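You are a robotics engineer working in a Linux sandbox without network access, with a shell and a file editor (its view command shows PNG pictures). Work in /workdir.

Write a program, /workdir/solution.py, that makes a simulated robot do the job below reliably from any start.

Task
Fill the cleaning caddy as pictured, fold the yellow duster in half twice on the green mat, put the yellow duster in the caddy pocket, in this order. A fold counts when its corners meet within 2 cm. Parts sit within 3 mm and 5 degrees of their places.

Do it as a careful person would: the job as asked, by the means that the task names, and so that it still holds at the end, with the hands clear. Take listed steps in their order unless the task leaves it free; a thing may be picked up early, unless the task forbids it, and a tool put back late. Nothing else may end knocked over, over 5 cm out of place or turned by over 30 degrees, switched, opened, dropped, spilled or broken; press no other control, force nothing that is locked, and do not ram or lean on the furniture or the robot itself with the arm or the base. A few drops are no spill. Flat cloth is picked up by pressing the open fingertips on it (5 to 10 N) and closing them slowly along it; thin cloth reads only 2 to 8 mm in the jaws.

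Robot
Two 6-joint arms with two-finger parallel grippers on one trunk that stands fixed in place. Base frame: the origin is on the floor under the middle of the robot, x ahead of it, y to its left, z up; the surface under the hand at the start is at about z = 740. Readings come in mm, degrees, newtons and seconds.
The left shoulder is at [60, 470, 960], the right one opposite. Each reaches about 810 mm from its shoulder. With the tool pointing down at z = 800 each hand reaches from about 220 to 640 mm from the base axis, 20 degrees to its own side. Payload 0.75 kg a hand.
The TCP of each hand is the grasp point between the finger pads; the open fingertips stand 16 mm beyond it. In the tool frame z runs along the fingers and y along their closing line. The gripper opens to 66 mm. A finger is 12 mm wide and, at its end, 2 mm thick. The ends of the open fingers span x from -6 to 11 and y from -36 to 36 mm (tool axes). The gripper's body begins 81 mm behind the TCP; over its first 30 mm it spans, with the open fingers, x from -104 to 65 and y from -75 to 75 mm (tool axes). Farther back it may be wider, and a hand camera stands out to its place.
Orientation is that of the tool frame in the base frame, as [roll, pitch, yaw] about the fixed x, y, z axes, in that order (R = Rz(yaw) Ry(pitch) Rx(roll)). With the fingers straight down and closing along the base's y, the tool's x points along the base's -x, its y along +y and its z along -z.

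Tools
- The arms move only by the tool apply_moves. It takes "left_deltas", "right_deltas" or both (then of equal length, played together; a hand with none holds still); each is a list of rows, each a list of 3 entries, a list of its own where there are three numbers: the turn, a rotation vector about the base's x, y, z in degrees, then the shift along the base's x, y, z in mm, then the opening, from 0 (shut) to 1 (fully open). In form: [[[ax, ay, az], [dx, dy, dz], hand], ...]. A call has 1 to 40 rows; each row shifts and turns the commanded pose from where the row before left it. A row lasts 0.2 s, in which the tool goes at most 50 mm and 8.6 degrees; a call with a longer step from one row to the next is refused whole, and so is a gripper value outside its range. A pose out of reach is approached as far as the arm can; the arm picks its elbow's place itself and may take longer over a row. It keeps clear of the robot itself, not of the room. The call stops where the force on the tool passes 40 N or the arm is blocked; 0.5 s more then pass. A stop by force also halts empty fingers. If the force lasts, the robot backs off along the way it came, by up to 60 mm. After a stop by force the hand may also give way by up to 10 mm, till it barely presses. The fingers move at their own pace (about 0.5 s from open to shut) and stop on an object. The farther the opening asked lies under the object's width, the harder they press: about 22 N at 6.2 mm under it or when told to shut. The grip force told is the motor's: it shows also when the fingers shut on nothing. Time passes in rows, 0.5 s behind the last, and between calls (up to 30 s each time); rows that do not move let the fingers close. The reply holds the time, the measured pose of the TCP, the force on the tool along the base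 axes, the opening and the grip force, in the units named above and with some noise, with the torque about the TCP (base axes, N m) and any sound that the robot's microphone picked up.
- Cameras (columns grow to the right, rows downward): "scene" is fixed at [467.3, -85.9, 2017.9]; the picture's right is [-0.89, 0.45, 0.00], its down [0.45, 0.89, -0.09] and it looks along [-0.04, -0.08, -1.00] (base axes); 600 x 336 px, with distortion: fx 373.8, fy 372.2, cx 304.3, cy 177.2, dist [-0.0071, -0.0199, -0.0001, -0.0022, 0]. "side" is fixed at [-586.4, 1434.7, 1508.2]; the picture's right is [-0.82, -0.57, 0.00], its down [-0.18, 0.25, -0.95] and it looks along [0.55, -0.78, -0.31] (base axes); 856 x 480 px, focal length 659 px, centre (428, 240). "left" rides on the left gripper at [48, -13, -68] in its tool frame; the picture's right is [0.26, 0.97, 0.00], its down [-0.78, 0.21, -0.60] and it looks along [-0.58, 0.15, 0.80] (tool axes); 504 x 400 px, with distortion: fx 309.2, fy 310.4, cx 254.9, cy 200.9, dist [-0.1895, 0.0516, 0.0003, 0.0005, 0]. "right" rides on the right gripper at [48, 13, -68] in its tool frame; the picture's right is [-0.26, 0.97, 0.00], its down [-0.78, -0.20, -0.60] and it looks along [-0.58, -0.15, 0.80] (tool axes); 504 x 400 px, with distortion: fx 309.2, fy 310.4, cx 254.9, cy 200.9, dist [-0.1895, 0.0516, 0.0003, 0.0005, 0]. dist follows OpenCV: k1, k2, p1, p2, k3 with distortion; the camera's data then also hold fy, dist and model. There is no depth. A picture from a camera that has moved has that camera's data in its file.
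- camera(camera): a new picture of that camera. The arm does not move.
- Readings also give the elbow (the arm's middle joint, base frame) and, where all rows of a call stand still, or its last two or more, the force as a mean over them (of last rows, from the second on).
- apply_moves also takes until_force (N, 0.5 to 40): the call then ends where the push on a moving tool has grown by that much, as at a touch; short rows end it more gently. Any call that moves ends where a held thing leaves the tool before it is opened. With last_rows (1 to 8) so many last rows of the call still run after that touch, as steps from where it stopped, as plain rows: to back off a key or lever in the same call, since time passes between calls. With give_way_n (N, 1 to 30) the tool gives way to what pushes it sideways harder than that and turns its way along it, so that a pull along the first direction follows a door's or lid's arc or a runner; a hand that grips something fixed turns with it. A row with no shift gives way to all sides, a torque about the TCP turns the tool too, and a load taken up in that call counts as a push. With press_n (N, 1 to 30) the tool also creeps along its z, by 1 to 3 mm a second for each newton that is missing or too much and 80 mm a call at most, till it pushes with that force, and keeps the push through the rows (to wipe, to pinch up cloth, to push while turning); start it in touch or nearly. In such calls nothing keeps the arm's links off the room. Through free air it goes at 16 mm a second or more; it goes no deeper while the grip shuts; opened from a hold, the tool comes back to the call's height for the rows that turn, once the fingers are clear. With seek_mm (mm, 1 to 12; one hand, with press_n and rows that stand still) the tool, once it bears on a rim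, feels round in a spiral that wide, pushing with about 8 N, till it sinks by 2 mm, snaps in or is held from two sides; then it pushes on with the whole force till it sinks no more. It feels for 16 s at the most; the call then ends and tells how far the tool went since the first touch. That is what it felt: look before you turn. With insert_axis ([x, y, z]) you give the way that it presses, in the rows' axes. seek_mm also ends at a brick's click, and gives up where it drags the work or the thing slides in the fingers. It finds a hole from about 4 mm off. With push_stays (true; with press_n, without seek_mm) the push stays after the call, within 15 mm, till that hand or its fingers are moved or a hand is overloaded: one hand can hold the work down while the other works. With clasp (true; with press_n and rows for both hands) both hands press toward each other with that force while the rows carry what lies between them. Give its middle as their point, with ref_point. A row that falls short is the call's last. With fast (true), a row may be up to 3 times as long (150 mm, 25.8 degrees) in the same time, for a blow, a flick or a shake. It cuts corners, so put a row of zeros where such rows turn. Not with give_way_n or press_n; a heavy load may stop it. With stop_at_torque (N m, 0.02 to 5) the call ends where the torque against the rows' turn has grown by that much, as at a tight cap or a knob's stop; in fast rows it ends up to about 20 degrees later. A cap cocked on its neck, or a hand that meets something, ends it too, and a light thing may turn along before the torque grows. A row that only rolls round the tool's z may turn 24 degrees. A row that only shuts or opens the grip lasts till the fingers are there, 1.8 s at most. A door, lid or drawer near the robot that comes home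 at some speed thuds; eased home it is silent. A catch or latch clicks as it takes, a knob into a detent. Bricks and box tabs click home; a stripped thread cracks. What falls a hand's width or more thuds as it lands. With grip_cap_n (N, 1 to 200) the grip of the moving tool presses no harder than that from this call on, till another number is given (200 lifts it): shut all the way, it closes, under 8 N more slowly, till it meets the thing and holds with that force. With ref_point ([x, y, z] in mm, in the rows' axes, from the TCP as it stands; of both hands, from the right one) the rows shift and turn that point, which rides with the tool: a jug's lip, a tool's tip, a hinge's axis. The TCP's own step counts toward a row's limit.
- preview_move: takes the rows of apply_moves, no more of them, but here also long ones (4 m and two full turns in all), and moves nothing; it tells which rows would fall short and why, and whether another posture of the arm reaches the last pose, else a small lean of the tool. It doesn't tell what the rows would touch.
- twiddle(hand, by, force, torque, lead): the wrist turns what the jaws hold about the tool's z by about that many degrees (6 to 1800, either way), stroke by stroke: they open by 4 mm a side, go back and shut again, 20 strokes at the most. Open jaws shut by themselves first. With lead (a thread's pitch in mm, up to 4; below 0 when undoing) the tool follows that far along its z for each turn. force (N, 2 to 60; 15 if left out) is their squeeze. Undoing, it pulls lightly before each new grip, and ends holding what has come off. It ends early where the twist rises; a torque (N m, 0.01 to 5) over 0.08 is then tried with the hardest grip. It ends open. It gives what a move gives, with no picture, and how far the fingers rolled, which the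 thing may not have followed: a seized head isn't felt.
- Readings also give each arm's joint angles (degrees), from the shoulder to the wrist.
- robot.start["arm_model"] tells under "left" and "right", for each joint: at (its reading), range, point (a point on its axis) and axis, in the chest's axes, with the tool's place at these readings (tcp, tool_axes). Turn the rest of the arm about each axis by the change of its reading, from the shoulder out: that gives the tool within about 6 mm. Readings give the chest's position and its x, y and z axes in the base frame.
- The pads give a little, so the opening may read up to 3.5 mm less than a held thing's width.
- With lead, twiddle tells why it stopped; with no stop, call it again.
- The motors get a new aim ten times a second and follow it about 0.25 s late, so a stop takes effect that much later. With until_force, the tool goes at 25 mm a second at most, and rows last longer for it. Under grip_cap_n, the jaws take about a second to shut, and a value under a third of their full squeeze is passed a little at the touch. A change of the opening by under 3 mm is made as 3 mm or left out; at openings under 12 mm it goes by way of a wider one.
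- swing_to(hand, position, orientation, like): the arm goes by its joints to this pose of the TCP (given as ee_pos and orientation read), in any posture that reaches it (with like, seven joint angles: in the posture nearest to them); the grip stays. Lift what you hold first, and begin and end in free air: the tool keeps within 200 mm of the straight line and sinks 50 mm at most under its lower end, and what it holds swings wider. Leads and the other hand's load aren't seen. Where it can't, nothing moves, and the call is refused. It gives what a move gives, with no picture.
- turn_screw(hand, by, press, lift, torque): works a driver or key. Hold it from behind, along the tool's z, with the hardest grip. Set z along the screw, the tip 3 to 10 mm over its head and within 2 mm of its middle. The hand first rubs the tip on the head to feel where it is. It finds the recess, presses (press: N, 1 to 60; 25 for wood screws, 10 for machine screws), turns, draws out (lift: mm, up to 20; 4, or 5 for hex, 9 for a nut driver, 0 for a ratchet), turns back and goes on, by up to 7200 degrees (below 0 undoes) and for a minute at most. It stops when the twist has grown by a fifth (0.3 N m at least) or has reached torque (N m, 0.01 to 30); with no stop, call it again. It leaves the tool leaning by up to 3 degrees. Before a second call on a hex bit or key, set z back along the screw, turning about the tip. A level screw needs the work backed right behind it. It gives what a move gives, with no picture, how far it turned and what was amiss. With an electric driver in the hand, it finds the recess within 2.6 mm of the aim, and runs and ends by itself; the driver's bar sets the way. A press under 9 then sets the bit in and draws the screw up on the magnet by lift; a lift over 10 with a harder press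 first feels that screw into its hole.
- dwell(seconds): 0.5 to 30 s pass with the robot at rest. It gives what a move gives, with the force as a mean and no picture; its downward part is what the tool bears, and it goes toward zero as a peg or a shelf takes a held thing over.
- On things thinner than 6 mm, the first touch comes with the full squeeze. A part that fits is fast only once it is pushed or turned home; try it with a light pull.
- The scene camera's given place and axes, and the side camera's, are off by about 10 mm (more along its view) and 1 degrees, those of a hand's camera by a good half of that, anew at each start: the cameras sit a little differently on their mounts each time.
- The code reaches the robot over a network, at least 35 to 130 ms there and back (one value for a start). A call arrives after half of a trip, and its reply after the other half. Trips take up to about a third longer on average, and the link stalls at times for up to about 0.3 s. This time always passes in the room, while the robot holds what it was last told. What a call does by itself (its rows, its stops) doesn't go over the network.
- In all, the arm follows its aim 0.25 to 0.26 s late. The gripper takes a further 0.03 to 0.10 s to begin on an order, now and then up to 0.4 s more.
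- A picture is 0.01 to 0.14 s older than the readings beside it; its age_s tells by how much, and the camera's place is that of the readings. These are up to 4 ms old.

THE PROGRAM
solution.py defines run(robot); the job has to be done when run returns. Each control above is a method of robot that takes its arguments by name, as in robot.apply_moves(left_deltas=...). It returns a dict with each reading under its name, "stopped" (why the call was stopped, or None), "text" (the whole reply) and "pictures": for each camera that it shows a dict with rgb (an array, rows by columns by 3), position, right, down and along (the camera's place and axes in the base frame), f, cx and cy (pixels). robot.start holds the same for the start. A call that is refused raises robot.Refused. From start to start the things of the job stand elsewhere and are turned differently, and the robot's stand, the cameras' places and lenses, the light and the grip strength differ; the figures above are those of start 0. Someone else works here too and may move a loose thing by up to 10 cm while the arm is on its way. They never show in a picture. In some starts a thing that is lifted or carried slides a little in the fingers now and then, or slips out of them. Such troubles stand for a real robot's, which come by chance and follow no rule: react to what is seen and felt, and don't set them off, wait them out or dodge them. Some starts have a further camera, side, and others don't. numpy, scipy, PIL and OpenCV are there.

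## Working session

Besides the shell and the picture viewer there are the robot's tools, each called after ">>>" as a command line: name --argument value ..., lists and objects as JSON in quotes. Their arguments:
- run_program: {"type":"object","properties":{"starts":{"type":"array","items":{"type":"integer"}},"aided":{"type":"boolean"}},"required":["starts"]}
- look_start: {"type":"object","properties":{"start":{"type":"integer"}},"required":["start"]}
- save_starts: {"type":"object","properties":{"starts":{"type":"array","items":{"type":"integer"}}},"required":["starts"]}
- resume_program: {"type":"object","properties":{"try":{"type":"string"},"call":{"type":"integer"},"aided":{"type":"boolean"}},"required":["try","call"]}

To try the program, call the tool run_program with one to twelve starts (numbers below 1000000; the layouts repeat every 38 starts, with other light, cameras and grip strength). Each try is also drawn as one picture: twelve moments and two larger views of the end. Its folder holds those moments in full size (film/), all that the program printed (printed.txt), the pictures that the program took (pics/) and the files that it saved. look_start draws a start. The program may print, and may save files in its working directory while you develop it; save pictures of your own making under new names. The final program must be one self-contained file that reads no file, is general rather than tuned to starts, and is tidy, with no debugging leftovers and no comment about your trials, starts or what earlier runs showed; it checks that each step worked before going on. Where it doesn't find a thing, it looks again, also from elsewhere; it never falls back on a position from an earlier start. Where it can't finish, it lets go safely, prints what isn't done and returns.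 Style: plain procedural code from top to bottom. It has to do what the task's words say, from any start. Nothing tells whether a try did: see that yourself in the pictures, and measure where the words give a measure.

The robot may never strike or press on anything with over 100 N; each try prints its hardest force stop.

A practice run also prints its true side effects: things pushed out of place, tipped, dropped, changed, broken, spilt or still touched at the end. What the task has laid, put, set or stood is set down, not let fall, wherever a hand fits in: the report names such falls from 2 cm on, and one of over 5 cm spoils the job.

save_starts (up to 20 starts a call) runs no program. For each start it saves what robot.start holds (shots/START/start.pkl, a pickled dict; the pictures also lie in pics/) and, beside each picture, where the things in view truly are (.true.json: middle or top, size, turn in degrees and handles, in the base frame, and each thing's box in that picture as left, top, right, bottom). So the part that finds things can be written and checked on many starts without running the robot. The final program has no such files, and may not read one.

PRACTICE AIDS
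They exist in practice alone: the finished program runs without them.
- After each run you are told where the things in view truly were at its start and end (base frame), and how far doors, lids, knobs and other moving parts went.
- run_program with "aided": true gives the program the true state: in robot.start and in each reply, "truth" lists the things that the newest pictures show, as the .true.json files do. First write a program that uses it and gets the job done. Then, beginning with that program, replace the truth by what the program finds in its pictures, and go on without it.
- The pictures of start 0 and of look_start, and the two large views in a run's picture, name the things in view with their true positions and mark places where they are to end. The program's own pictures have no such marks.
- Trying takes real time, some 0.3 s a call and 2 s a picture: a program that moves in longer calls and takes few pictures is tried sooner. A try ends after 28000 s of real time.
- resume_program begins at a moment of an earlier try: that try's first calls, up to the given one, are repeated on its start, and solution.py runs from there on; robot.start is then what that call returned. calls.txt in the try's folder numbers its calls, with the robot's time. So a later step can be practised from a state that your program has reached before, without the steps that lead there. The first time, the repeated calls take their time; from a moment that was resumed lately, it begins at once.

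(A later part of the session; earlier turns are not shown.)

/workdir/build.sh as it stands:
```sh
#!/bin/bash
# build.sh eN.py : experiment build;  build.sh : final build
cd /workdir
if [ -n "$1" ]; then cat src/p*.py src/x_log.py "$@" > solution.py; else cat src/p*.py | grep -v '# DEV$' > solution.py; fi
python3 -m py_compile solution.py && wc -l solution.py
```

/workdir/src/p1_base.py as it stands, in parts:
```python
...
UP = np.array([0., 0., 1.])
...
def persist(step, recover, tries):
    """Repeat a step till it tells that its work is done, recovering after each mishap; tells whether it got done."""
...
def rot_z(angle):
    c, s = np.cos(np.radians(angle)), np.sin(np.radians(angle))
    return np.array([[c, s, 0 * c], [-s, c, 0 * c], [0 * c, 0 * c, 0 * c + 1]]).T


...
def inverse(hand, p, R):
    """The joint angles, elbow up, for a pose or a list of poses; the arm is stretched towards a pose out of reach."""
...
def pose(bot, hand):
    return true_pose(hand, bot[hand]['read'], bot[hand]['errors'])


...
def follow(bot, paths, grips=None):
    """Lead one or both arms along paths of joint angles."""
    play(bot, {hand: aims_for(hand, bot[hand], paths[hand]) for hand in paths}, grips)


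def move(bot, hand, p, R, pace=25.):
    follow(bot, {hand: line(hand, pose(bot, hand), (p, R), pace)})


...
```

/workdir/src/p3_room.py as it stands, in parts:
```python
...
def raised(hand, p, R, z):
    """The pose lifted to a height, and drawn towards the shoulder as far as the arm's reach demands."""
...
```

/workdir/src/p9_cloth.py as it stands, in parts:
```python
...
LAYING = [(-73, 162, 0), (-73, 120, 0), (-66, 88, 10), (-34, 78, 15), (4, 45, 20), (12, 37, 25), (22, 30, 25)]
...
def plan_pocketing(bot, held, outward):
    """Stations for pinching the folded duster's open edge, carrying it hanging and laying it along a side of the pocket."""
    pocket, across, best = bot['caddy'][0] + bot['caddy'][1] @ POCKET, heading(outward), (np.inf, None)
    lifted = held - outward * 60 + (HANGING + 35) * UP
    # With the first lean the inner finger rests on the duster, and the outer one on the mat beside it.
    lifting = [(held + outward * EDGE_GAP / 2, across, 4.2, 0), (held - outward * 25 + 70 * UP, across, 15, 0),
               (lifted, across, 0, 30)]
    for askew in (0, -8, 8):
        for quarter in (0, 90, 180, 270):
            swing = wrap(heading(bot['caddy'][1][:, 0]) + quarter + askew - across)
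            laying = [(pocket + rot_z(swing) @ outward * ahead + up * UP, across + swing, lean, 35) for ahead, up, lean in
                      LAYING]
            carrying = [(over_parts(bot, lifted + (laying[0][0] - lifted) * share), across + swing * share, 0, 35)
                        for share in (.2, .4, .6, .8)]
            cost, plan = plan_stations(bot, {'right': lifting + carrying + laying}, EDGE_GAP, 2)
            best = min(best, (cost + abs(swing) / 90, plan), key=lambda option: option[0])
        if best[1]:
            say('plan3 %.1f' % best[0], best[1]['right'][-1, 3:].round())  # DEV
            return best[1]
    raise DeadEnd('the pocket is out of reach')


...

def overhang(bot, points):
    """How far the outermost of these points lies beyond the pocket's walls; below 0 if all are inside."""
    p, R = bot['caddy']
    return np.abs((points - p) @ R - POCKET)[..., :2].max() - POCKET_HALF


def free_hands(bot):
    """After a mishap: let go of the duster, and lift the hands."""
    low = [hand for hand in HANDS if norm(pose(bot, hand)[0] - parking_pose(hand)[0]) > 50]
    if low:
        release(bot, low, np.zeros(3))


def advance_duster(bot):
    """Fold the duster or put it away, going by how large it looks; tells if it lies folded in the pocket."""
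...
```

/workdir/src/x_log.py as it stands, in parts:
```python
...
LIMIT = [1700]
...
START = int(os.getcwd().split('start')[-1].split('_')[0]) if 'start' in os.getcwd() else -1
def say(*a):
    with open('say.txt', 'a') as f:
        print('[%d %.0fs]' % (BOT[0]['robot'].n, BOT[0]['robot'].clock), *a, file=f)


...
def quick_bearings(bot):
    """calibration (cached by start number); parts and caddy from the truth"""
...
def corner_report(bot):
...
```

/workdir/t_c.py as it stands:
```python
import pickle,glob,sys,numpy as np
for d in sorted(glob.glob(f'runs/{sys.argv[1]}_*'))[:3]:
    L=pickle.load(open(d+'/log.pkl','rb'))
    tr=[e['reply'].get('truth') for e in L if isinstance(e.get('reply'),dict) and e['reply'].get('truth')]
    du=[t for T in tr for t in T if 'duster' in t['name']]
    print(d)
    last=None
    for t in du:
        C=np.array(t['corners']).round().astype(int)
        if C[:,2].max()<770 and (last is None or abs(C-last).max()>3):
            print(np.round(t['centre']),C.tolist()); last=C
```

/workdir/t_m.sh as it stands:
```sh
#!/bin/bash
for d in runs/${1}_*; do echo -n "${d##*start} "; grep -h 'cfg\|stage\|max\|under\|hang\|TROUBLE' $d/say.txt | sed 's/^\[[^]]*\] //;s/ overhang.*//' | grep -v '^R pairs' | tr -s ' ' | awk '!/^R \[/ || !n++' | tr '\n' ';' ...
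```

```bash
cd /workdir && r=$(grep -l "CFG\['bias'\]" runs/*/solution.py | head -1); echo "$r"; tail -12 "$r"; n=$(echo $r | cut -c6-8); ./t_m.sh $n; sed -i "s/t\['corners'\]/t['own_corners']/" t_c.py; python3 t_c.py 064 | cut -c1-140
```

```text
runs/061_start1/solution.py

def experiment(bot):
    LIMIT[0] = 400
    k = STARTS.index(START) % 2
    CFG.update(bias=4, press=5)
    CFG.update([dict(bite=42, gap=51, lean=5.2), dict(bite=52, gap=60, lean=4.2)][k])
    quick_bearings(bot)
    say('cfg', k)
    persist(lambda: advance_duster(bot), lambda: free_hands(bot), 3)


STARTS = [168, 155, 162, 154, 170, 175, 2, 1, 9, 19, 22, 7]
162 cfg 0;R [4 9 4] [-3 2 -4] z749 max 10;under 0.39 [ 78. 101. 83. 81.];hang [10. 22. 15. 12.] 4.6;R3 [ 7 11 7] [ -5 -1 -11] z754 max 15;
168 cfg 0;R [ 8 13 8] [-6 -3 -6] z749 max 13;under 0.00 [ 1. 92. 69. 59.];TROUBLE the duster's lowest layer was not caught;
170 cfg 0;R [ 9 9 13] [ -4 0 -15] z749 max 21;under 0.18 [ 72. 103. 78. 79.];hang [-15. 12. 1. -8.] 4.1;R3 [18 32 34] [39 37 23] z756 max 50;
2 cfg 0;R [ 6 10 5] [ -1 -3 -13] z749 max 15;under 0.32 [52. 76. 56. 53.];hang [-16. 4. -12. -15.] 4.2;R3 [ 1 -19 -9] [-10 18 7] z757 max 35;
22 cfg 0;R [3 9 2] [-3 -1 -3] z749 max 9;under 0.19 [71. 83. 77. 75.];hang [-5. 12. 3. 5.] 4.5;R3 [ 7 14 10] [-5 -1 -7] z754 max 14;
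9 cfg 0;R [ 9 11 5] [-3 -3 -7] z750 max 12;under 0.00 [ 1. 102. 98. 59.];TROUBLE the duster's lowest layer was not caught;
1 cfg 1;R [ 4 6 -1] [-2 3 1] z749 max 9;under 0.22 [ 62. 103. 71. 67.];hang [ 2. 35. 4. -1.] 4.2;R3 [14 16 16] [-4 1 -7] z753 max 18;
154 cfg 1;R [ 8 10 5] [-3 3 0] z749 max 10;under 0.09 [83. 96. 95. 92.];hang [ 8. 22. 22. 19.] 6.4;R3 [7 9 5] [4 8 5] z753 max 12;
155 cfg 1;R [ 8 11 4] [-8 -7 -7] z749 max 13;under 0.08 [ 84. 100. 96. 92.];hang [12. 35. 30. 23.] 10.2;R3 [ 8 12 7] [-3 -3 -6] z754 max 12;
175 cfg 1;R [4 9 1] [-3 -2 -2] z749 max 10;under 0.21 [ 79. 100. 96. 85.];hang [-135. 27. 16. 4.] 7.9;R3 [-24 -1 9] [12 11 6] z749 max 34;
19 cfg 1;R [ 8 12 5] [-4 -2 -5] z749 max 13;under 0.06 [ 73. 116. 107. 99.];hang [ 9. 44. 36. 26.] 3.8;R3 [ 9 14 12] [-2 -2 -6] z753 max 15;
7 cfg 1;R [10 14 8] [-4 -3 -7] z750 max 14;under 0.25 [59. 93. 77. 70.];hang [-6. 21. 6. 4.] 8.4;R3 [10 12 9] [-7 0 -3] z753 max 12;
runs/064_start1
[ 461. -136.  743.] [[304, -2, 743], [326, -282, 744], [609, -265, 743], [587, 15, 743]]
[ 460. -137.  743.] [[319, -2, 743], [344, -282, 744], [593, -267, 743], [568, 13, 743]]
[ 371. -100.  746.] [[316, 51, 745], [295, -230, 746], [291, -234, 743], [320, 46, 743]]
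[370. -98. 744.] [[311, 36, 744], [296, -211, 746], [291, -217, 743], [312, 29, 743]]
[ 382. -129.  749.] [[302, -84, 743], [300, -90, 750], [291, -91, 746], [297, -91, 744]]
[ 384. -137.  751.] [[318, -118, 748], [313, -112, 759], [307, -115, 759], [312, -117, 754]]
[ 546. -424.  752.] [[494, -370, 747], [485, -356, 750], [477, -357, 748], [483, -359, 747]]
runs/064_start154
[511. -36. 743.] [[354, 98, 743], [376, -182, 744], [659, -165, 743], [637, 115, 743]]
[513. -37. 744.] [[373, 99, 743], [396, -182, 744], [645, -167, 743], [619, 114, 743]]
[412. -77. 746.] [[358, 73, 745], [338, -207, 746], [331, -209, 743], [361, 71, 743]]
[411. -77. 745.] [[352, 56, 744], [340, -193, 746], [332, -194, 743], [353, 52, 743]]
[ 436. -131.  750.] [[357, -88, 743], [353, -93, 749], [345, -92, 746], [352, -96, 744]]
[ 432. -132.  749.] [[356, -85, 743], [350, -89, 749], [343, -88, 745], [350, -93, 744]]
[ 436. -141.  752.] [[375, -121, 752], [365, -116, 757], [360, -117, 752], [367, -119, 753]]
[ 565. -400.  754.] [[514, -335, 748], [497, -338, 757], [492, -339, 752], [497, -345, 752]]
runs/064_start155
[470. -66. 743.] [[320, 75, 743], [328, -206, 744], [612, -202, 743], [603, 79, 743]]
[471. -66. 743.] [[338, 76, 743], [348, -206, 744], [595, -203, 743], [587, 78, 743]]
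[374. -74. 746.] [[321, 77, 745], [298, -204, 746], [293, -207, 743], [324, 73, 743]]
[373. -75. 745.] [[316, 59, 744], [297, -187, 746], [292, -192, 743], [316, 55, 743]]
[ 385. -127.  749.] [[305, -85, 743], [304, -85, 749], [296, -85, 746], [301, -84, 744]]
[ 385. -134.  751.] [[315, -116, 748], [314, -107, 758], [310, -112, 756], [316, -117, 753]]
[ 564. -433.  753.] [[493, -374, 747], [489, -379, 753], [486, -379, 750], [490, -380, 748]]
```

```bash
cd /workdir && python3 - <<'E'
s=open('src/p9_cloth.py').read()
s=s.replace("""            laying = [(pocket + rot_z(swing) @ outward * ahead + up * UP, across + swing, lean, 35) for ahead, up, lean in
                      LAYING]
""","""            laying = [(pocket + rot_z(swing) @ outward * ahead + up * UP, across + swing, lean, 35)
                      for ahead, up, lean in LAYING]
""")
open('src/p9_cloth.py','w').write(s)
E
cat > e50.py <<'E'


def drop_edge(bot, outward):
    k = STARTS.index(START) % 2
    far, opening = [(30, .9), (45, .5)][k]
    p, R = pose(bot, 'right')
    shares = (.1, .25, .45, .65, .85, 1, 1, 1)
    follow(bot, {'right': [inverse('right', p + (outward * far + 5 * UP) * share, R) for share in shares]}, {'right': [opening]})
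    say('mid', corner_report(bot))
    move(bot, 'right', *raised('right', p + outward * (far + 10), R, p[2] + 70), 8)


def experiment(bot):
    LIMIT[0] = 400
    k = STARTS.index(START) % 2
    if k:
        LAYING[2:] = [(-66, 88, 15), (-34, 76, 30), (4, 45, 40), (13, 38, 45), (24, 32, 45)]
    quick_bearings(bot)
    say('cfg', k)
    persist(lambda: advance_duster(bot), lambda: free_hands(bot), 4)


STARTS = [154, 168, 170, 9, 1026, 1028, 1032, 1057, 1013, 1020, 1030, 1029]
E
./build.sh e50.py; grep -n "^def follow" -A22 src/p1_base.py
```

```text
2260 solution.py
288:def follow(bot, paths, grips=None):
289-    """Lead one or both arms along paths of joint angles."""
290-    play(bot, {hand: aims_for(hand, bot[hand], paths[hand]) for hand in paths}, grips)
291-
292-
293-def move(bot, hand, p, R, pace=25.):
294-    follow(bot, {hand: line(hand, pose(bot, hand), (p, R), pace)})
295-
296-
297-def settle(bot, hand, p, R, within, tries=3):
298-    """Nudge the joints until the tool is truly at this pose."""
299-    arm = bot[hand]
300-    for _ in range(tries):
301-        if norm(pose(bot, hand)[0] - p) < within:
302-            return
303-        off = reading_for(hand, p, R, arm['errors']) - arm['read']
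304-        lead, leads = arm['aim'] - arm['read'], friction_leads(arm['read'])
305-        lead = np.where(off > 0, np.maximum(lead, leads[1] - .1), np.minimum(lead, leads[0] + .1))
306-        play(bot, {hand: [np.where(np.abs(off) > [.05, .05, .08, .12, .12, .3], arm['read'] + off + lead, arm['aim'])]})
307-
308-
309-def set_grip(bot, hand, gap, rows=1):
310-    grips = np.linspace(bot[hand]['grip'], np.clip(gap / FULL_OPENING, 0, 1), rows + 1)[1:]
```

>>> run_program --starts '[154,168,170,9,1026,1028,1032,1057,1013,1020,1030,1029]' --aided true

```text
start 154: the program ran to its end; ended at 164 s after 50 calls; force stops 0; side effects: none; picture: runs/071_start154/film.png
truly, at the start (base frame, mm): cleaning caddy middle [475.0, -413.0, 753.0], turned 97.0 degrees; contact spray can middle [777.0, 230.0, 792.0], turned 134.0 degrees; key polish bottle middle [531.0, 404.0, 788.0], turned -45.0 degrees; swab tube middle [747.0, 389.0, 782.0], turned 0.0 degrees; key brush middle [536.0, 268.0, 786.0], turned 174.0 degrees; head cleaner bottle middle [594.0, 229.0, 775.0], turned -6.0 degrees; fader grease pot middle [611.0, 324.0, 763.0], turned 71.0 degrees; dust blower middle [357.0, 399.0, 794.0], turned 70.0 degrees; cleaning cassette box middle [460.0, 236.0, 773.0], turned -110.0 degrees; screen wipes pack middle [439.0, 324.0, 770.0], turned 158.0 degrees; yellow duster middle [511.0, -36.0, 743.0], its own corners [[354.0, 98.0, 743.0], [376.0, -182.0, 744.0], [659.0, -165.0, 743.0], [637.0, 115.0, 743.0]], 100% lying open; green mat top [510.0, -35.0, 742.0], turned -90.0 degrees; caddy pocket top [548.0, -404.0, 746.0], turned 97.0 degrees; yellow patch plug middle [393.0, 684.0, 745.0], turned -177.0 degrees; yellow patch plug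 middle [437.0, 684.0, 745.0], turned -176.0 degrees; yellow patch lead middle [415.0, 587.0, 742.0]
truly, at the end (base frame, mm): cleaning caddy middle [475.0, -413.0, 753.0], turned 97.0 degrees; contact spray can middle [777.0, 230.0, 792.0], turned 134.0 degrees; key polish bottle middle [531.0, 404.0, 788.0], turned -45.0 degrees; swab tube middle [747.0, 389.0, 782.0], turned 0.0 degrees; key brush middle [536.0, 268.0, 786.0], turned 174.0 degrees; head cleaner bottle middle [594.0, 229.0, 775.0], turned -6.0 degrees; fader grease pot middle [611.0, 324.0, 763.0], turned 71.0 degrees; dust blower middle [357.0, 399.0, 794.0], turned 70.0 degrees; cleaning cassette box middle [460.0, 236.0, 773.0], turned -110.0 degrees; screen wipes pack middle [439.0, 324.0, 770.0], turned 158.0 degrees; yellow duster middle [553.0, -421.0, 758.0], its own corners [[514.0, -417.0, 748.0], [488.0, -348.0, 751.0], [496.0, -337.0, 748.0], [497.0, -347.0, 747.0]], 26% lying open; green mat top [510.0, -35.0, 742.0], turned -90.0 degrees; caddy pocket top [548.0, -404.0, 746.0], turned 97.0 degrees; yellow patch plug middle [393.0, 684.0, 745.0], turned -177.0 degrees; yellow patch lead middle [415.0, 587.0, 742.0]; yellow patch plug middle [437.0, 684.0, 745.0], turned -176.0 degrees
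Mishap: the duster does not lie neatly in the pocket

start 168: the program ran to its end; ended at 168 s after 45 calls; force stops 0; side effects: none; picture: runs/071_start168/film.png
truly, at the start (base frame, mm): cleaning caddy middle [643.0, -500.0, 753.0], turned 93.0 degrees; contact spray can middle [596.0, 102.0, 792.0], turned -62.0 degrees; key polish bottle middle [652.0, 298.0, 788.0], turned 128.0 degrees; swab tube middle [688.0, 204.0, 782.0], turned -22.0 degrees; key brush middle [485.0, 140.0, 786.0], turned -177.0 degrees; head cleaner bottle middle [680.0, 138.0, 775.0], turned 133.0 degrees; fader grease pot middle [395.0, 326.0, 763.0], turned 31.0 degrees; dust blower middle [574.0, 210.0, 794.0], turned -172.0 degrees; cleaning cassette box middle [422.0, 219.0, 773.0], turned -88.0 degrees; screen wipes pack middle [417.0, 117.0, 770.0], turned 65.0 degrees; yellow duster middle [511.0, -136.0, 743.0], its own corners [[354.0, -2.0, 743.0], [376.0, -282.0, 744.0], [659.0, -265.0, 743.0], [637.0, 15.0, 743.0]], 100% lying open; green mat top [510.0, -135.0, 742.0], turned -90.0 degrees; caddy pocket top [716.0, -496.0, 746.0], turned 93.0 degrees; yellow patch plug middle [393.0, 584.0, 745.0], turned -177.0 degrees; yellow patch plug middle [437.0, 584.0, 745.0], turned -176.0 degrees; modular synth middle [540.0, 755.0, 772.0], turned -90.0 degrees
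truly, at the end (base frame, mm): cleaning caddy middle [643.0, -500.0, 753.0], turned 93.0 degrees; contact spray can middle [596.0, 102.0, 792.0], turned -62.0 degrees; key polish bottle middle [652.0, 298.0, 788.0], turned 128.0 degrees; swab tube middle [688.0, 204.0, 782.0], turned -22.0 degrees; key brush middle [485.0, 140.0, 786.0], turned -177.0 degrees; head cleaner bottle middle [680.0, 138.0, 775.0], turned 133.0 degrees; fader grease pot middle [395.0, 326.0, 763.0], turned 31.0 degrees; dust blower middle [574.0, 210.0, 794.0], turned -172.0 degrees; cleaning cassette box middle [422.0, 219.0, 773.0], turned -88.0 degrees; screen wipes pack middle [417.0, 117.0, 770.0], turned 65.0 degrees; yellow duster middle [735.0, -490.0, 754.0], its own corners [[674.0, -444.0, 747.0], [658.0, -439.0, 752.0], [657.0, -438.0, 749.0], [665.0, -435.0, 748.0]], 26% lying open; green mat top [510.0, -135.0, 742.0], turned -90.0 degrees; caddy pocket top [716.0, -496.0, 746.0], turned 93.0 degrees; yellow patch plug middle [393.0, 584.0, 745.0], turned -177.0 degrees; yellow patch plug middle [437.0, 584.0, 745.0], turned -176.0 degrees; yellow patch lead middle [415.0, 487.0, 742.0]
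Mishap: the duster does not lie neatly in the pocket

start 170: the program ran to its end; ended at 161 s after 48 calls; force stops 0; side effects: none; picture: runs/071_start170/film.png
truly, at the start (base frame, mm): cleaning caddy middle [494.0, -403.0, 754.0], turned -173.0 degrees; contact spray can middle [699.0, 207.0, 792.0], turned -84.0 degrees; key polish bottle middle [694.0, 271.0, 788.0], turned -34.0 degrees; swab tube middle [631.0, 362.0, 782.0], turned -159.0 degrees; key brush middle [514.0, 349.0, 786.0], turned -107.0 degrees; head cleaner bottle middle [459.0, 350.0, 775.0], turned -42.0 degrees; fader grease pot middle [371.0, 222.0, 763.0], turned 136.0 degrees; dust blower middle [486.0, 217.0, 794.0], turned -28.0 degrees; cleaning cassette box middle [312.0, 327.0, 773.0], turned -48.0 degrees; screen wipes pack middle [600.0, 292.0, 770.0], turned 99.0 degrees; yellow duster middle [461.0, -36.0, 743.0], its own corners [[304.0, 98.0, 743.0], [326.0, -182.0, 744.0], [609.0, -165.0, 743.0], [587.0, 115.0, 743.0]], 100% lying open; green mat top [460.0, -35.0, 742.0], turned -90.0 degrees; caddy pocket top [485.0, -330.0, 747.0], turned -173.0 degrees; caddy leaflet middle [745.0, -44.0, 873.0], turned -91.0 degrees; orange patch lead middle [455.0, 512.0, 742.0]; purple patch lead middle [545.0, 512.0, 742.0]
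truly, at the end (base frame, mm): cleaning caddy middle [494.0, -403.0, 754.0], turned -173.0 degrees; contact spray can middle [699.0, 207.0, 792.0], turned -84.0 degrees; key polish bottle middle [694.0, 271.0, 788.0], turned -34.0 degrees; swab tube middle [631.0, 362.0, 782.0], turned -159.0 degrees; key brush middle [514.0, 349.0, 786.0], turned -107.0 degrees; head cleaner bottle middle [459.0, 350.0, 775.0], turned -42.0 degrees; fader grease pot middle [371.0, 222.0, 763.0], turned 136.0 degrees; dust blower middle [486.0, 217.0, 794.0], turned -28.0 degrees; cleaning cassette box middle [312.0, 327.0, 773.0], turned -48.0 degrees; screen wipes pack middle [600.0, 292.0, 770.0], turned 99.0 degrees; yellow duster middle [483.0, -338.0, 756.0], its own corners [[423.0, -291.0, 749.0], [424.0, -266.0, 752.0], [421.0, -266.0, 750.0], [426.0, -269.0, 749.0]], 26% lying open; green mat top [460.0, -35.0, 742.0], turned -90.0 degrees; caddy pocket top [485.0, -330.0, 747.0], turned -173.0 degrees; yellow patch plug middle [343.0, 684.0, 745.0], turned -177.0 degrees; yellow patch lead middle [365.0, 587.0, 742.0]; yellow patch plug middle [387.0, 684.0, 745.0], turned -176.0 degrees

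start 9: the program ran to its end; ended at 166 s after 51 calls; force stops 0; side effects: none; picture: runs/071_start9/film.png
truly, at the start (base frame, mm): cleaning caddy middle [548.0, -442.0, 753.0], turned 100.0 degrees; contact spray can middle [321.0, 179.0, 792.0], turned 97.0 degrees; key polish bottle middle [556.0, 334.0, 788.0], turned 69.0 degrees; swab tube middle [721.0, 346.0, 782.0], turned -73.0 degrees; key brush middle [720.0, 283.0, 786.0], turned -155.0 degrees; head cleaner bottle middle [601.0, 258.0, 775.0], turned 149.0 degrees; fader grease pot middle [306.0, 303.0, 763.0], turned 7.0 degrees; dust blower middle [519.0, 171.0, 794.0], turned -111.0 degrees; cleaning cassette box middle [453.0, 266.0, 773.0], turned -44.0 degrees; screen wipes pack middle [298.0, 122.0, 771.0], turned -138.0 degrees; yellow duster middle [438.0, -76.0, 743.0], its own corners [[281.0, 58.0, 743.0], [303.0, -223.0, 744.0], [587.0, -204.0, 743.0], [564.0, 76.0, 743.0]], 100% lying open; green mat top [460.0, -85.0, 742.0], turned -90.0 degrees; caddy pocket top [621.0, -429.0, 746.0], turned 100.0 degrees; yellow patch plug middle [343.0, 634.0, 745.0], turned -177.0 degrees; yellow patch plug middle [387.0, 634.0, 745.0], turned -176.0 degrees; modular synth middle [490.0, 805.0, 772.0], turned -90.0 degrees
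truly, at the end (base frame, mm): cleaning caddy middle [548.0, -442.0, 753.0], turned 100.0 degrees; contact spray can middle [321.0, 179.0, 792.0], turned 97.0 degrees; key polish bottle middle [556.0, 334.0, 788.0], turned 69.0 degrees; swab tube middle [721.0, 346.0, 782.0], turned -73.0 degrees; key brush middle [720.0, 283.0, 786.0], turned -155.0 degrees; head cleaner bottle middle [601.0, 258.0, 775.0], turned 149.0 degrees; fader grease pot middle [306.0, 303.0, 763.0], turned 7.0 degrees; dust blower middle [519.0, 171.0, 794.0], turned -111.0 degrees; cleaning cassette box middle [453.0, 266.0, 773.0], turned -44.0 degrees; screen wipes pack middle [298.0, 122.0, 771.0], turned -138.0 degrees; yellow duster middle [624.0, -434.0, 753.0], its own corners [[568.0, -365.0, 749.0], [557.0, -371.0, 753.0], [554.0, -373.0, 748.0], [556.0, -374.0, 747.0]], 26% lying open; green mat top [460.0, -85.0, 742.0], turned -90.0 degrees; caddy pocket top [621.0, -429.0, 746.0], turned 100.0 degrees; yellow patch plug middle [343.0, 634.0, 745.0], turned -177.0 degrees; yellow patch plug middle [387.0, 634.0, 745.0], turned -176.0 degrees; yellow patch lead middle [365.0, 537.0, 742.0]

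start 1026: the program ran to its end; ended at 171 s after 48 calls; force stops 0; side effects: none; picture: runs/071_start1026/film.png
truly, at the start (base frame, mm): cleaning caddy middle [496.0, -529.0, 753.0], turned -92.0 degrees; contact spray can middle [306.0, 272.0, 792.0], turned -56.0 degrees; key polish bottle middle [548.0, 134.0, 788.0], turned 142.0 degrees; swab tube middle [579.0, 216.0, 782.0], turned -48.0 degrees; key brush middle [475.0, 73.0, 786.0], turned -59.0 degrees; head cleaner bottle middle [617.0, 140.0, 775.0], turned -5.0 degrees; fader grease pot middle [309.0, 60.0, 763.0], turned -157.0 degrees; dust blower middle [489.0, 254.0, 794.0], turned -165.0 degrees; cleaning cassette box middle [459.0, 160.0, 773.0], turned -109.0 degrees; screen wipes pack middle [415.0, 66.0, 770.0], turned -98.0 degrees; yellow duster middle [414.0, -217.0, 743.0], its own corners [[252.0, -90.0, 743.0], [285.0, -369.0, 744.0], [567.0, -340.0, 743.0], [534.0, -61.0, 743.0]], 100% lying open; green mat top [410.0, -185.0, 742.0], turned -90.0 degrees; caddy pocket top [423.0, -527.0, 746.0], turned -92.0 degrees; modular synth middle [440.0, 705.0, 772.0], turned -90.0 degrees; yellow patch plug middle [337.0, 534.0, 745.0], turned -176.0 degrees; yellow patch plug middle [293.0, 534.0, 745.0], turned -177.0 degrees
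truly, at the end (base frame, mm): cleaning caddy middle [496.0, -529.0, 753.0], turned -92.0 degrees; contact spray can middle [306.0, 272.0, 792.0], turned -56.0 degrees; key polish bottle middle [548.0, 134.0, 788.0], turned 142.0 degrees; swab tube middle [579.0, 216.0, 782.0], turned -48.0 degrees; key brush middle [475.0, 73.0, 786.0], turned -59.0 degrees; head cleaner bottle middle [617.0, 140.0, 775.0], turned -5.0 degrees; fader grease pot middle [309.0, 60.0, 763.0], turned -157.0 degrees; dust blower middle [489.0, 254.0, 794.0], turned -165.0 degrees; cleaning cassette box middle [459.0, 160.0, 773.0], turned -109.0 degrees; screen wipes pack middle [414.0, 73.0, 770.0], turned -95.0 degrees; yellow duster middle [426.0, -532.0, 755.0], its own corners [[410.0, -447.0, 755.0], [371.0, -466.0, 755.0], [369.0, -459.0, 752.0], [377.0, -460.0, 756.0]], 26% lying open; green mat top [410.0, -185.0, 742.0], turned -90.0 degrees; caddy pocket top [423.0, -527.0, 746.0], turned -92.0 degrees; yellow patch plug middle [293.0, 534.0, 745.0], turned -177.0 degrees; yellow patch plug middle [337.0, 534.0, 745.0], turned -176.0 degrees; modular synth middle [440.0, 705.0, 772.0], turned -90.0 degrees

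start 1028: the program ran to its end; ended at 165 s after 49 calls; force stops 0; side effects: none; picture: runs/071_start1028/film.png
truly, at the start (base frame, mm): cleaning caddy middle [475.0, -413.0, 753.0], turned 97.0 degrees; contact spray can middle [777.0, 230.0, 792.0], turned 134.0 degrees; key polish bottle middle [531.0, 404.0, 788.0], turned -45.0 degrees; swab tube middle [747.0, 389.0, 782.0], turned 0.0 degrees; key brush middle [536.0, 268.0, 786.0], turned 174.0 degrees; head cleaner bottle middle [594.0, 229.0, 775.0], turned -6.0 degrees; fader grease pot middle [611.0, 324.0, 763.0], turned 71.0 degrees; dust blower middle [357.0, 399.0, 794.0], turned 70.0 degrees; cleaning cassette box middle [460.0, 236.0, 773.0], turned -110.0 degrees; screen wipes pack middle [439.0, 324.0, 770.0], turned 158.0 degrees; yellow duster middle [511.0, -36.0, 743.0], its own corners [[354.0, 98.0, 743.0], [376.0, -182.0, 744.0], [659.0, -165.0, 743.0], [637.0, 115.0, 743.0]], 100% lying open; green mat top [510.0, -35.0, 742.0], turned -90.0 degrees; caddy pocket top [548.0, -404.0, 746.0], turned 97.0 degrees; orange patch lead middle [505.0, 512.0, 742.0]
truly, at the end (base frame, mm): cleaning caddy middle [475.0, -413.0, 753.0], turned 97.0 degrees; contact spray can middle [777.0, 230.0, 792.0], turned 134.0 degrees; key polish bottle middle [531.0, 404.0, 788.0], turned -45.0 degrees; swab tube middle [747.0, 389.0, 782.0], turned 0.0 degrees; key brush middle [536.0, 268.0, 786.0], turned 174.0 degrees; head cleaner bottle middle [594.0, 229.0, 775.0], turned -6.0 degrees; fader grease pot middle [611.0, 324.0, 763.0], turned 71.0 degrees; dust blower middle [357.0, 399.0, 794.0], turned 70.0 degrees; cleaning cassette box middle [460.0,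 236.0, 773.0], turned -110.0 degrees; screen wipes pack middle [439.0, 324.0, 770.0], turned 158.0 degrees; yellow duster middle [553.0, -407.0, 756.0], its own corners [[491.0, -352.0, 747.0], [492.0, -342.0, 760.0], [482.0, -344.0, 747.0], [493.0, -346.0, 747.0]], 26% lying open; green mat top [510.0, -35.0, 742.0], turned -90.0 degrees; caddy pocket top [548.0, -404.0, 746.0], turned 97.0 degrees; yellow patch plug middle [393.0, 684.0, 745.0], turned -177.0 degrees; yellow patch lead middle [415.0, 587.0, 742.0]; yellow patch plug middle [437.0, 684.0, 745.0], turned -176.0 degrees

start 1032: the program ran to its end; ended at 167 s after 50 calls; force stops 0; side effects: none; picture: runs/071_start1032/film.png
truly, at the start (base frame, mm): cleaning caddy middle [464.0, -347.0, 753.0], turned -80.0 degrees; contact spray can middle [631.0, 370.0, 792.0], turned 12.0 degrees; key polish bottle middle [752.0, 305.0, 788.0], turned -61.0 degrees; swab tube middle [378.0, 331.0, 782.0], turned -53.0 degrees; key brush middle [497.0, 314.0, 786.0], turned -1.0 degrees; head cleaner bottle middle [391.0, 260.0, 775.0], turned -114.0 degrees; fader grease pot middle [303.0, 299.0, 763.0], turned 80.0 degrees; dust blower middle [585.0, 443.0, 794.0], turned -179.0 degrees; cleaning cassette box middle [438.0, 412.0, 773.0], turned -73.0 degrees; screen wipes pack middle [563.0, 325.0, 770.0], turned 84.0 degrees; yellow duster middle [449.0, 23.0, 743.0], its own corners [[302.0, 168.0, 743.0], [304.0, -113.0, 744.0], [587.0, -116.0, 743.0], [586.0, 164.0, 743.0]], 100% lying open; green mat top [460.0, 15.0, 742.0], turned -90.0 degrees; caddy pocket top [392.0, -360.0, 746.0], turned -80.0 degrees; orange patch lead middle [455.0, 562.0, 742.0]
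truly, at the end (base frame, mm): cleaning caddy middle [464.0, -347.0, 753.0], turned -80.0 degrees; contact spray can middle [631.0, 370.0, 792.0], turned 12.0 degrees; key polish bottle middle [752.0, 305.0, 788.0], turned -61.0 degrees; swab tube middle [378.0, 331.0, 782.0], turned -53.0 degrees; key brush middle [497.0, 314.0, 786.0], turned -1.0 degrees; head cleaner bottle middle [391.0, 260.0, 775.0], turned -114.0 degrees; fader grease pot middle [303.0, 299.0, 763.0], turned 80.0 degrees; dust blower middle [585.0, 443.0, 794.0], turned -179.0 degrees; cleaning cassette box middle [438.0, 412.0, 773.0], turned -73.0 degrees; screen wipes pack middle [563.0, 325.0, 770.0], turned 84.0 degrees; yellow duster middle [396.0, -358.0, 752.0], its own corners [[339.0, -293.0, 747.0], [332.0, -290.0, 765.0], [327.0, -292.0, 758.0], [332.0, -298.0, 757.0]], 27% lying open; green mat top [460.0, 15.0, 742.0], turned -90.0 degrees; caddy pocket top [392.0, -360.0, 746.0], turned -80.0 degrees; yellow patch lead middle [365.0, 637.0, 742.0]; orange patch lead middle [455.0, 562.0, 742.0]; purple patch lead middle [545.0, 562.0, 742.0]

start 1057: the program ran to its end; ended at 162 s after 44 calls; force stops 0; side effects: none; picture: runs/071_start1057/film.png
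truly, at the start (base frame, mm): cleaning caddy middle [511.0, -458.0, 753.0], turned 96.0 degrees; contact spray can middle [779.0, 224.0, 792.0], turned 89.0 degrees; key polish bottle middle [489.0, 215.0, 788.0], turned 144.0 degrees; swab tube middle [568.0, 187.0, 782.0], turned -85.0 degrees; key brush middle [575.0, 259.0, 786.0], turned -2.0 degrees; head cleaner bottle middle [391.0, 282.0, 775.0], turned 164.0 degrees; fader grease pot middle [303.0, 208.0, 763.0], turned 132.0 degrees; dust blower middle [703.0, 348.0, 794.0], turned -127.0 degrees; cleaning cassette box middle [464.0, 359.0, 773.0], turned -106.0 degrees; screen wipes pack middle [409.0, 194.0, 770.0], turned -88.0 degrees; yellow duster middle [444.0, -20.0, 743.0], its own corners [[287.0, 114.0, 743.0], [309.0, -166.0, 744.0], [592.0, -149.0, 743.0], [570.0, 131.0, 743.0]], 100% lying open; green mat top [460.0, -35.0, 742.0], turned -90.0 degrees; caddy pocket top [584.0, -451.0, 746.0], turned 96.0 degrees; yellow patch plug middle [343.0, 684.0, 745.0], turned -177.0 degrees; yellow patch plug middle [387.0, 684.0, 745.0], turned -176.0 degrees; yellow patch lead middle [365.0, 587.0, 742.0]
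truly, at the end (base frame, mm): cleaning caddy middle [511.0, -458.0, 753.0], turned 96.0 degrees; contact spray can middle [779.0, 224.0, 792.0], turned 89.0 degrees; key polish bottle middle [489.0, 215.0, 788.0], turned 144.0 degrees; swab tube middle [568.0, 187.0, 782.0], turned -85.0 degrees; key brush middle [575.0, 259.0, 786.0], turned -2.0 degrees; head cleaner bottle middle [391.0, 282.0, 775.0], turned 164.0 degrees; fader grease pot middle [303.0, 208.0, 763.0], turned 132.0 degrees; dust blower middle [703.0, 348.0, 794.0], turned -127.0 degrees; cleaning cassette box middle [464.0, 359.0, 773.0], turned -106.0 degrees; screen wipes pack middle [409.0, 194.0, 770.0], turned -88.0 degrees; yellow duster middle [584.0, -453.0, 752.0], its own corners [[538.0, -375.0, 747.0], [525.0, -384.0, 756.0], [521.0, -381.0, 752.0], [524.0, -385.0, 750.0]], 26% lying open; green mat top [460.0, -35.0, 742.0], turned -90.0 degrees; caddy pocket top [584.0, -451.0, 746.0], turned 96.0 degrees; yellow patch plug middle [343.0, 684.0, 745.0], turned -177.0 degrees; yellow patch lead middle [365.0, 587.0, 742.0]; yellow patch plug middle [387.0, 684.0, 745.0], turned -176.0 degrees

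start 1013: the program ran to its end; ended at 164 s after 51 calls; force stops 0; side effects: none; picture: runs/071_start1013/film.png
truly, at the start (base frame, mm): cleaning caddy middle [457.0, -351.0, 753.0], turned -86.0 degrees; contact spray can middle [427.0, 279.0, 792.0], turned 131.0 degrees; key polish bottle middle [557.0, 435.0, 788.0], turned 116.0 degrees; swab tube middle [473.0, 352.0, 782.0], turned -149.0 degrees; key brush middle [659.0, 313.0, 786.0], turned -10.0 degrees; head cleaner bottle middle [732.0, 371.0, 775.0], turned -66.0 degrees; fader grease pot middle [599.0, 293.0, 763.0], turned -95.0 degrees; dust blower middle [498.0, 279.0, 794.0], turned -48.0 degrees; cleaning cassette box middle [350.0, 383.0, 773.0], turned -75.0 degrees; screen wipes pack middle [316.0, 279.0, 770.0], turned -15.0 degrees; yellow duster middle [448.0, -10.0, 743.0], its own corners [[298.0, 131.0, 743.0], [306.0, -150.0, 744.0], [590.0, -146.0, 743.0], [581.0, 135.0, 743.0]], 100% lying open; green mat top [460.0, 15.0, 742.0], turned -90.0 degrees; caddy pocket top [384.0, -356.0, 746.0], turned -86.0 degrees; orange patch lead middle [455.0, 562.0, 742.0]; purple patch lead middle [545.0, 562.0, 742.0]; caddy leaflet middle [744.0, 15.0, 873.0], turned -90.0 degrees
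truly, at the end (base frame, mm): cleaning caddy middle [457.0, -351.0, 753.0], turned -86.0 degrees; contact spray can middle [427.0, 279.0, 792.0], turned 131.0 degrees; key polish bottle middle [557.0, 435.0, 788.0], turned 116.0 degrees; swab tube middle [473.0, 352.0, 782.0], turned -149.0 degrees; key brush middle [659.0, 313.0, 786.0], turned -10.0 degrees; head cleaner bottle middle [732.0, 371.0, 775.0], turned -66.0 degrees; fader grease pot middle [599.0, 293.0, 763.0], turned -95.0 degrees; dust blower middle [498.0, 279.0, 794.0], turned -48.0 degrees; cleaning cassette box middle [350.0, 383.0, 773.0], turned -75.0 degrees; screen wipes pack middle [316.0, 279.0, 770.0], turned -15.0 degrees; yellow duster middle [383.0, -361.0, 753.0], its own corners [[343.0, -282.0, 747.0], [327.0, -290.0, 753.0], [326.0, -287.0, 750.0], [329.0, -289.0, 747.0]], 26% lying open; green mat top [460.0, 15.0, 742.0], turned -90.0 degrees; caddy pocket top [384.0, -356.0, 746.0], turned -86.0 degrees; yellow patch lead middle [365.0, 637.0, 742.0]; yellow patch plug middle [343.0, 734.0, 745.0], turned -177.0 degrees; yellow patch plug middle [387.0, 734.0, 745.0], turned -176.0 degrees

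start 1020: the program ran to its end; ended at 151 s after 45 calls; force stops 0; side effects: none; picture: runs/071_start1020/film.png
truly, at the start (base frame, mm): cleaning caddy middle [469.0, -414.0, 753.0], turned -69.0 degrees; contact spray can middle [512.0, 405.0, 792.0], turned 49.0 degrees; key polish bottle middle [549.0, 244.0, 788.0], turned -20.0 degrees; swab tube middle [291.0, 359.0, 782.0], turned -171.0 degrees; key brush middle [348.0, 298.0, 786.0], turned 113.0 degrees; head cleaner bottle middle [578.0, 183.0, 775.0], turned -117.0 degrees; fader grease pot middle [471.0, 219.0, 763.0], turned -130.0 degrees; dust blower middle [670.0, 279.0, 794.0], turned -149.0 degrees; cleaning cassette box middle [423.0, 338.0, 773.0], turned -114.0 degrees; screen wipes pack middle [601.0, 388.0, 770.0], turned 96.0 degrees; yellow duster middle [456.0, -16.0, 743.0], its own corners [[287.0, 103.0, 743.0], [336.0, -174.0, 744.0], [616.0, -130.0, 743.0], [567.0, 146.0, 743.0]], 100% lying open; green mat top [460.0, -35.0, 742.0], turned -90.0 degrees; caddy pocket top [401.0, -441.0, 746.0], turned -69.0 degrees; modular synth middle [490.0, 855.0, 772.0], turned -90.0 degrees; yellow patch plug middle [387.0, 684.0, 745.0], turned -176.0 degrees; yellow patch plug middle [343.0, 684.0, 745.0], turned -177.0 degrees
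truly, at the end (base frame, mm): cleaning caddy middle [469.0, -414.0, 753.0], turned -69.0 degrees; contact spray can middle [512.0, 405.0, 792.0], turned 49.0 degrees; key polish bottle middle [549.0, 244.0, 788.0], turned -20.0 degrees; swab tube middle [291.0, 359.0, 782.0], turned -171.0 degrees; key brush middle [348.0, 298.0, 786.0], turned 113.0 degrees; head cleaner bottle middle [578.0, 183.0, 775.0], turned -117.0 degrees; fader grease pot middle [471.0, 219.0, 763.0], turned -130.0 degrees; dust blower middle [670.0, 279.0, 794.0], turned -149.0 degrees; cleaning cassette box middle [423.0, 338.0, 773.0], turned -114.0 degrees; screen wipes pack middle [601.0, 388.0, 770.0], turned 96.0 degrees; yellow duster middle [407.0, -443.0, 753.0], its own corners [[346.0, -376.0, 752.0], [329.0, -396.0, 752.0], [326.0, -392.0, 748.0], [331.0, -393.0, 747.0]], 27% lying open; green mat top [460.0, -35.0, 742.0], turned -90.0 degrees; caddy pocket top [401.0, -441.0, 746.0], turned -69.0 degrees; yellow patch plug middle [343.0, 684.0, 745.0], turned -177.0 degrees; yellow patch lead middle [365.0, 587.0, 742.0]; yellow patch plug middle [387.0, 684.0, 745.0], turned -176.0 degrees

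start 1030: the program ran to its end; ended at 164 s after 46 calls; force stops 0; side effects: none; picture: runs/071_start1030/film.png
truly, at the start (base frame, mm): cleaning caddy middle [506.0, -346.0, 753.0], turned -80.0 degrees; contact spray can middle [547.0, 263.0, 792.0], turned 139.0 degrees; key polish bottle middle [698.0, 427.0, 788.0], turned -55.0 degrees; swab tube middle [631.0, 353.0, 782.0], turned -105.0 degrees; key brush middle [330.0, 244.0, 786.0], turned 56.0 degrees; head cleaner bottle middle [282.0, 333.0, 775.0], turned -39.0 degrees; fader grease pot middle [353.0, 305.0, 763.0], turned 107.0 degrees; dust blower middle [612.0, 463.0, 794.0], turned -40.0 degrees; cleaning cassette box middle [405.0, 398.0, 773.0], turned -111.0 degrees; screen wipes pack middle [467.0, 275.0, 770.0], turned 78.0 degrees; yellow duster middle [481.0, 18.0, 743.0], its own corners [[319.0, 145.0, 743.0], [352.0, -134.0, 744.0], [635.0, -105.0, 743.0], [601.0, 174.0, 743.0]], 100% lying open; green mat top [460.0, 15.0, 742.0], turned -90.0 degrees; caddy pocket top [434.0, -359.0, 746.0], turned -80.0 degrees; yellow patch plug middle [343.0, 734.0, 745.0], turned -177.0 degrees; yellow patch plug middle [387.0, 734.0, 745.0], turned -176.0 degrees; yellow patch lead middle [365.0, 637.0, 742.0]
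truly, at the end (base frame, mm): cleaning caddy middle [506.0, -346.0, 753.0], turned -80.0 degrees; contact spray can middle [547.0, 263.0, 792.0], turned 139.0 degrees; key polish bottle middle [698.0, 427.0, 788.0], turned -55.0 degrees; swab tube middle [631.0, 353.0, 782.0], turned -105.0 degrees; key brush middle [330.0, 244.0, 786.0], turned 56.0 degrees; head cleaner bottle middle [282.0, 333.0, 775.0], turned -39.0 degrees; fader grease pot middle [353.0, 305.0, 763.0], turned 107.0 degrees; dust blower middle [612.0, 463.0, 794.0], turned -40.0 degrees; cleaning cassette box middle [405.0, 398.0, 773.0], turned -111.0 degrees; screen wipes pack middle [467.0, 275.0, 770.0], turned 78.0 degrees; yellow duster middle [431.0, -366.0, 754.0], its own corners [[368.0, -320.0, 747.0], [358.0, -308.0, 753.0], [356.0, -307.0, 748.0], [360.0, -310.0, 747.0]], 27% lying open; green mat top [460.0, 15.0, 742.0], turned -90.0 degrees; caddy pocket top [434.0, -359.0, 746.0], turned -80.0 degrees; yellow patch lead middle [365.0, 637.0, 742.0]; yellow patch plug middle [387.0, 734.0, 745.0], turned -176.0 degrees; orange patch plug middle [433.0, 659.0, 745.0], turned -177.0 degrees

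start 1029: the program ran to its end; ended at 167 s after 50 calls; force stops 0; side effects: none; picture: runs/071_start1029/film.png
truly, at the start (base frame, mm): cleaning caddy middle [471.0, -455.0, 753.0], turned 103.0 degrees; contact spray can middle [559.0, 207.0, 792.0], turned -19.0 degrees; key polish bottle middle [347.0, 202.0, 788.0], turned 78.0 degrees; swab tube middle [651.0, 319.0, 782.0], turned 174.0 degrees; key brush middle [601.0, 141.0, 786.0], turned 38.0 degrees; head cleaner bottle middle [280.0, 218.0, 775.0], turned 117.0 degrees; fader grease pot middle [336.0, 336.0, 763.0], turned -179.0 degrees; dust blower middle [642.0, 230.0, 794.0], turned -72.0 degrees; cleaning cassette box middle [528.0, 308.0, 773.0], turned -57.0 degrees; screen wipes pack middle [411.0, 190.0, 770.0], turned -113.0 degrees; yellow duster middle [470.0, -66.0, 743.0], its own corners [[320.0, 75.0, 743.0], [328.0, -206.0, 744.0], [612.0, -202.0, 743.0], [603.0, 79.0, 743.0]], 100% lying open; green mat top [460.0, -85.0, 742.0], turned -90.0 degrees; caddy pocket top [543.0, -438.0, 746.0], turned 103.0 degrees; modular synth middle [490.0, 805.0, 772.0], turned -90.0 degrees; yellow patch plug middle [387.0, 634.0, 745.0], turned -176.0 degrees; yellow patch plug middle [343.0, 634.0, 745.0], turned -177.0 degrees
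truly, at the end (base frame, mm): cleaning caddy middle [471.0, -455.0, 753.0], turned 103.0 degrees; contact spray can middle [559.0, 207.0, 792.0], turned -19.0 degrees; key polish bottle middle [347.0, 202.0, 788.0], turned 78.0 degrees; swab tube middle [651.0, 319.0, 782.0], turned 174.0 degrees; key brush middle [601.0, 141.0, 786.0], turned 38.0 degrees; head cleaner bottle middle [280.0, 218.0, 775.0], turned 117.0 degrees; fader grease pot middle [336.0, 336.0, 763.0], turned -179.0 degrees; dust blower middle [642.0, 230.0, 794.0], turned -72.0 degrees; cleaning cassette box middle [528.0, 308.0, 773.0], turned -57.0 degrees; screen wipes pack middle [411.0, 190.0, 770.0], turned -113.0 degrees; yellow duster middle [558.0, -452.0, 760.0], its own corners [[524.0, -453.0, 747.0], [481.0, -385.0, 750.0], [483.0, -384.0, 747.0], [485.0, -397.0, 747.0]], 25% lying open; green mat top [460.0, -85.0, 742.0], turned -90.0 degrees; caddy pocket top [543.0, -438.0, 746.0], turned 103.0 degrees; yellow patch plug middle [343.0, 634.0, 745.0], turned -177.0 degrees; yellow patch plug middle [387.0, 634.0, 745.0], turned -176.0 degrees; yellow patch lead middle [365.0, 537.0, 742.0]
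Mishap: the duster does not lie neatly in the pocket
```

```bash
cd /workdir; for d in runs/071_*; do echo -n "${d##*start} "; grep -h 'cfg\|max\|under\|hang\|TROUBLE\|plan3' $d/say.txt | sed 's/^\[[^]]*\] //;s/ overhang/ oh/' | grep -v '^R pairs' | tr -s ' ' | tr '\n' ';' | cut -c1-520; echo; done | sort -k3,3
```

```text
1013 cfg 0;R [7 9 5] [-2 1 -3] z749 max 10 oh 269;plan3 1.4 [94. 25. 0. 0.];under 1.00 [80. 99. 99. 88.] 4.2;hang [10. 30. 37. 26.] 4.2;pre [ 7 17 25] [ -2 -7 -20] z797 max 36;mid [13 16 14] [ -9 -8 -11] z753 max 19;R3 [13 16 14] [ -9 -8 -11] z753 max 19;R [13 16 14] [ -9 -8 -11] z753 max 19 oh -7;
1026 cfg 0;R [ 8 13 4] [-14 -7 -9] z751 max 17 oh 388;plan3 1.5 [88. 25. 0. 0.];under 1.00 [ 89. 96. 106. 97.] 4.8;hang [15. 21. 39. 25.] 4.6;pre [1 4 9] [ 0 5 -9] z800 max 26;mid [29 37 33] [-21 -22 -28] z756 max 43;R3 [29 37 33] [-21 -22 -28] z756 max 43;R [29 37 33] [-21 -22 -28] z756 max 43 oh 0;
1030 cfg 0;R [ 9 13 9] [-2 1 -8] z749 max 14 oh 269;plan3 1.3 [100. 25. 0. 0.];under 0.79 [ 76. 100. 97. 88.] 4.1;hang [11. 33. 35. 27.] 4.1;pre [ 8 18 23] [ 6 6 -8] z796 max 32;mid [ 7 10 8] [11 14 13] z753 max 18;R3 [ 7 10 8] [11 14 13] z753 max 18;R [ 7 10 8] [11 14 13] z753 max 18 oh -3;
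1032 cfg 0;R [ 6 11 4] [-2 4 4] z749 max 12 oh 262;plan3 1.4 [100. 25. 0. 0.];under 1.00 [85. 92. 91. 87.] 5.0;hang [15. 23. 22. 17.] 4.8;pre [ 5 11 4] [ 6 13 16] z789 max 17;mid [ 7 12 7] [-5 1 3] z765 max 20;R3 [ 7 12 7] [-5 1 3] z765 max 20;R [ 7 12 7] [-5 1 3] z765 max 20 oh -10;
154 cfg 0;R [ 8 12 7] [-2 0 -6] z749 max 12 oh 275;plan3 1.4 [97. 25. 0. 0.];under 1.00 [ 78. 98. 102. 89.] 7.9;hang [-143. 24. 30. 19.] 7.9;pre [ 7 17 30] [72 63 53] z797 max 82;mid [20 21 29] [69 79 68] z751 max 82;R3 [20 21 29] [69 79 68] z751 max 82;R [20 21 29] [69 79 68] z751 max 82 oh 12;TROUBLE the duster does not lie neatly in the pocket;
170 cfg 0;R [ 5 11 3] [-4 -1 -4] z749 max 11 oh 204;plan3 1.4 [97. 25. 0. 0.];under 1.00 [ 90. 112. 95. 90.] 4.2;hang [17. 30. 24. 19.] 4.2;pre [-13 -12 7] [ 12 15 -29] z807 max 49;mid [-2 3 0] [22 25 25] z752 max 25;R3 [-2 3 0] [22 25 25] z752 max 25;R [-2 3 0] [22 25 25] z752 max 25 oh -5;
1020 cfg 1;R [ 6 10 4] [-3 -1 -4] z749 max 10 oh 270;plan3 1.4 [111. 45. 0. 0.];under 1.00 [ 85. 106. 111. 93.] 4.4;hang [14. 27. 36. 24.] 4.4;pre [ 0 0 15] [13 15 -9] z798 max 30;mid [17 22 20] [-14 -13 -17] z752 max 26;R3 [17 22 20] [-14 -13 -17] z752 max 26;R [17 22 20] [-14 -13 -17] z752 max 26 oh -3;
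1028 cfg 1;R [ 6 14 5] [-4 0 -4] z749 max 14 oh 269;plan3 1.6 [97. 45. 0. 0.];under 1.00 [ 75. 114. 81. 81.] 5.9;hang [ 5. 46. 12. 12.] 5.0;pre [ 2 11 -1] [ 4 3 21] z797 max 37;mid [-2 9 -1] [ 6 8 10] z760 max 17;R3 [-2 9 -1] [ 6 8 10] z760 max 17;R [-2 9 -1] [ 6 8 10] z760 max 17 oh -8;
1029 cfg 1;R [ 6 12 8] [ 0 -1 -5] z749 max 12 oh 323;plan3 1.4 [103. 45. 0. 0.];under 0.17 [ 3. 102. 97. 83.] 7.8;hang [-144. 26. 24. 9.] 8.0;pre [25 27 35] [62 70 68] z783 max 85;mid [30 30 32] [61 75 74] z750 max 81;R3 [30 30 32] [61 75 74] z750 max 81;R [30 30 32] [61 75 74] z750 max 81 oh 20;TROUBLE the duster does not lie neatly in the pocket;
1057 cfg 1;R [ 7 11 5] [-4 -3 -5] z749 max 12 oh 332;plan3 1.7 [96. 45. 0. 0.];under 1.00 [ 81. 113. 120. 94.] 4.4;hang [ 8. 29. 42. 25.] 4.4;pre [ -6 1 -14] [ 22 16 -22] z827 max 66;mid [13 16 12] [-12 -8 -10] z756 max 19;R3 [13 16 12] [-12 -8 -10] z756 max 19;R [13 16 12] [-12 -8 -10] z756 max 19 oh -4;
168 cfg 1;R [ 7 13 8] [-3 -2 -5] z750 max 14 oh 371;plan3 5.0 [93. 25. 24. 0.];under 0.96 [ 80. 114. 110. 89.] 4.2;hang [-12. 21. 18. -1.] 4.2;pre [-1 8 19] [19 13 -8] z798 max 41;mid [ 7 16 15] [10 9 8] z752 max 18;R3 [ 7 16 15] [10 9 8] z752 max 18;R [ 7 16 15] [10 9 8] z752 max 18 oh 18;TROUBLE the duster does not lie neatly in the pocket;
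9 cfg 1;R [10 13 8] [-6 -1 -6] z749 max 13 oh 323;plan3 2.3 [100. 35. 0. 0.];under 1.00 [ 91. 111. 110. 103.] 4.5;hang [18. 36. 38. 32.] 4.5;pre [ 3 9 -5] [ 7 8 -43] z826 max 62;mid [12 14 11] [-9 -8 -6] z753 max 16;R3 [12 14 11] [-9 -8 -6] z753 max 16;R [12 14 11] [-9 -8 -6] z753 max 16 oh -7;
```

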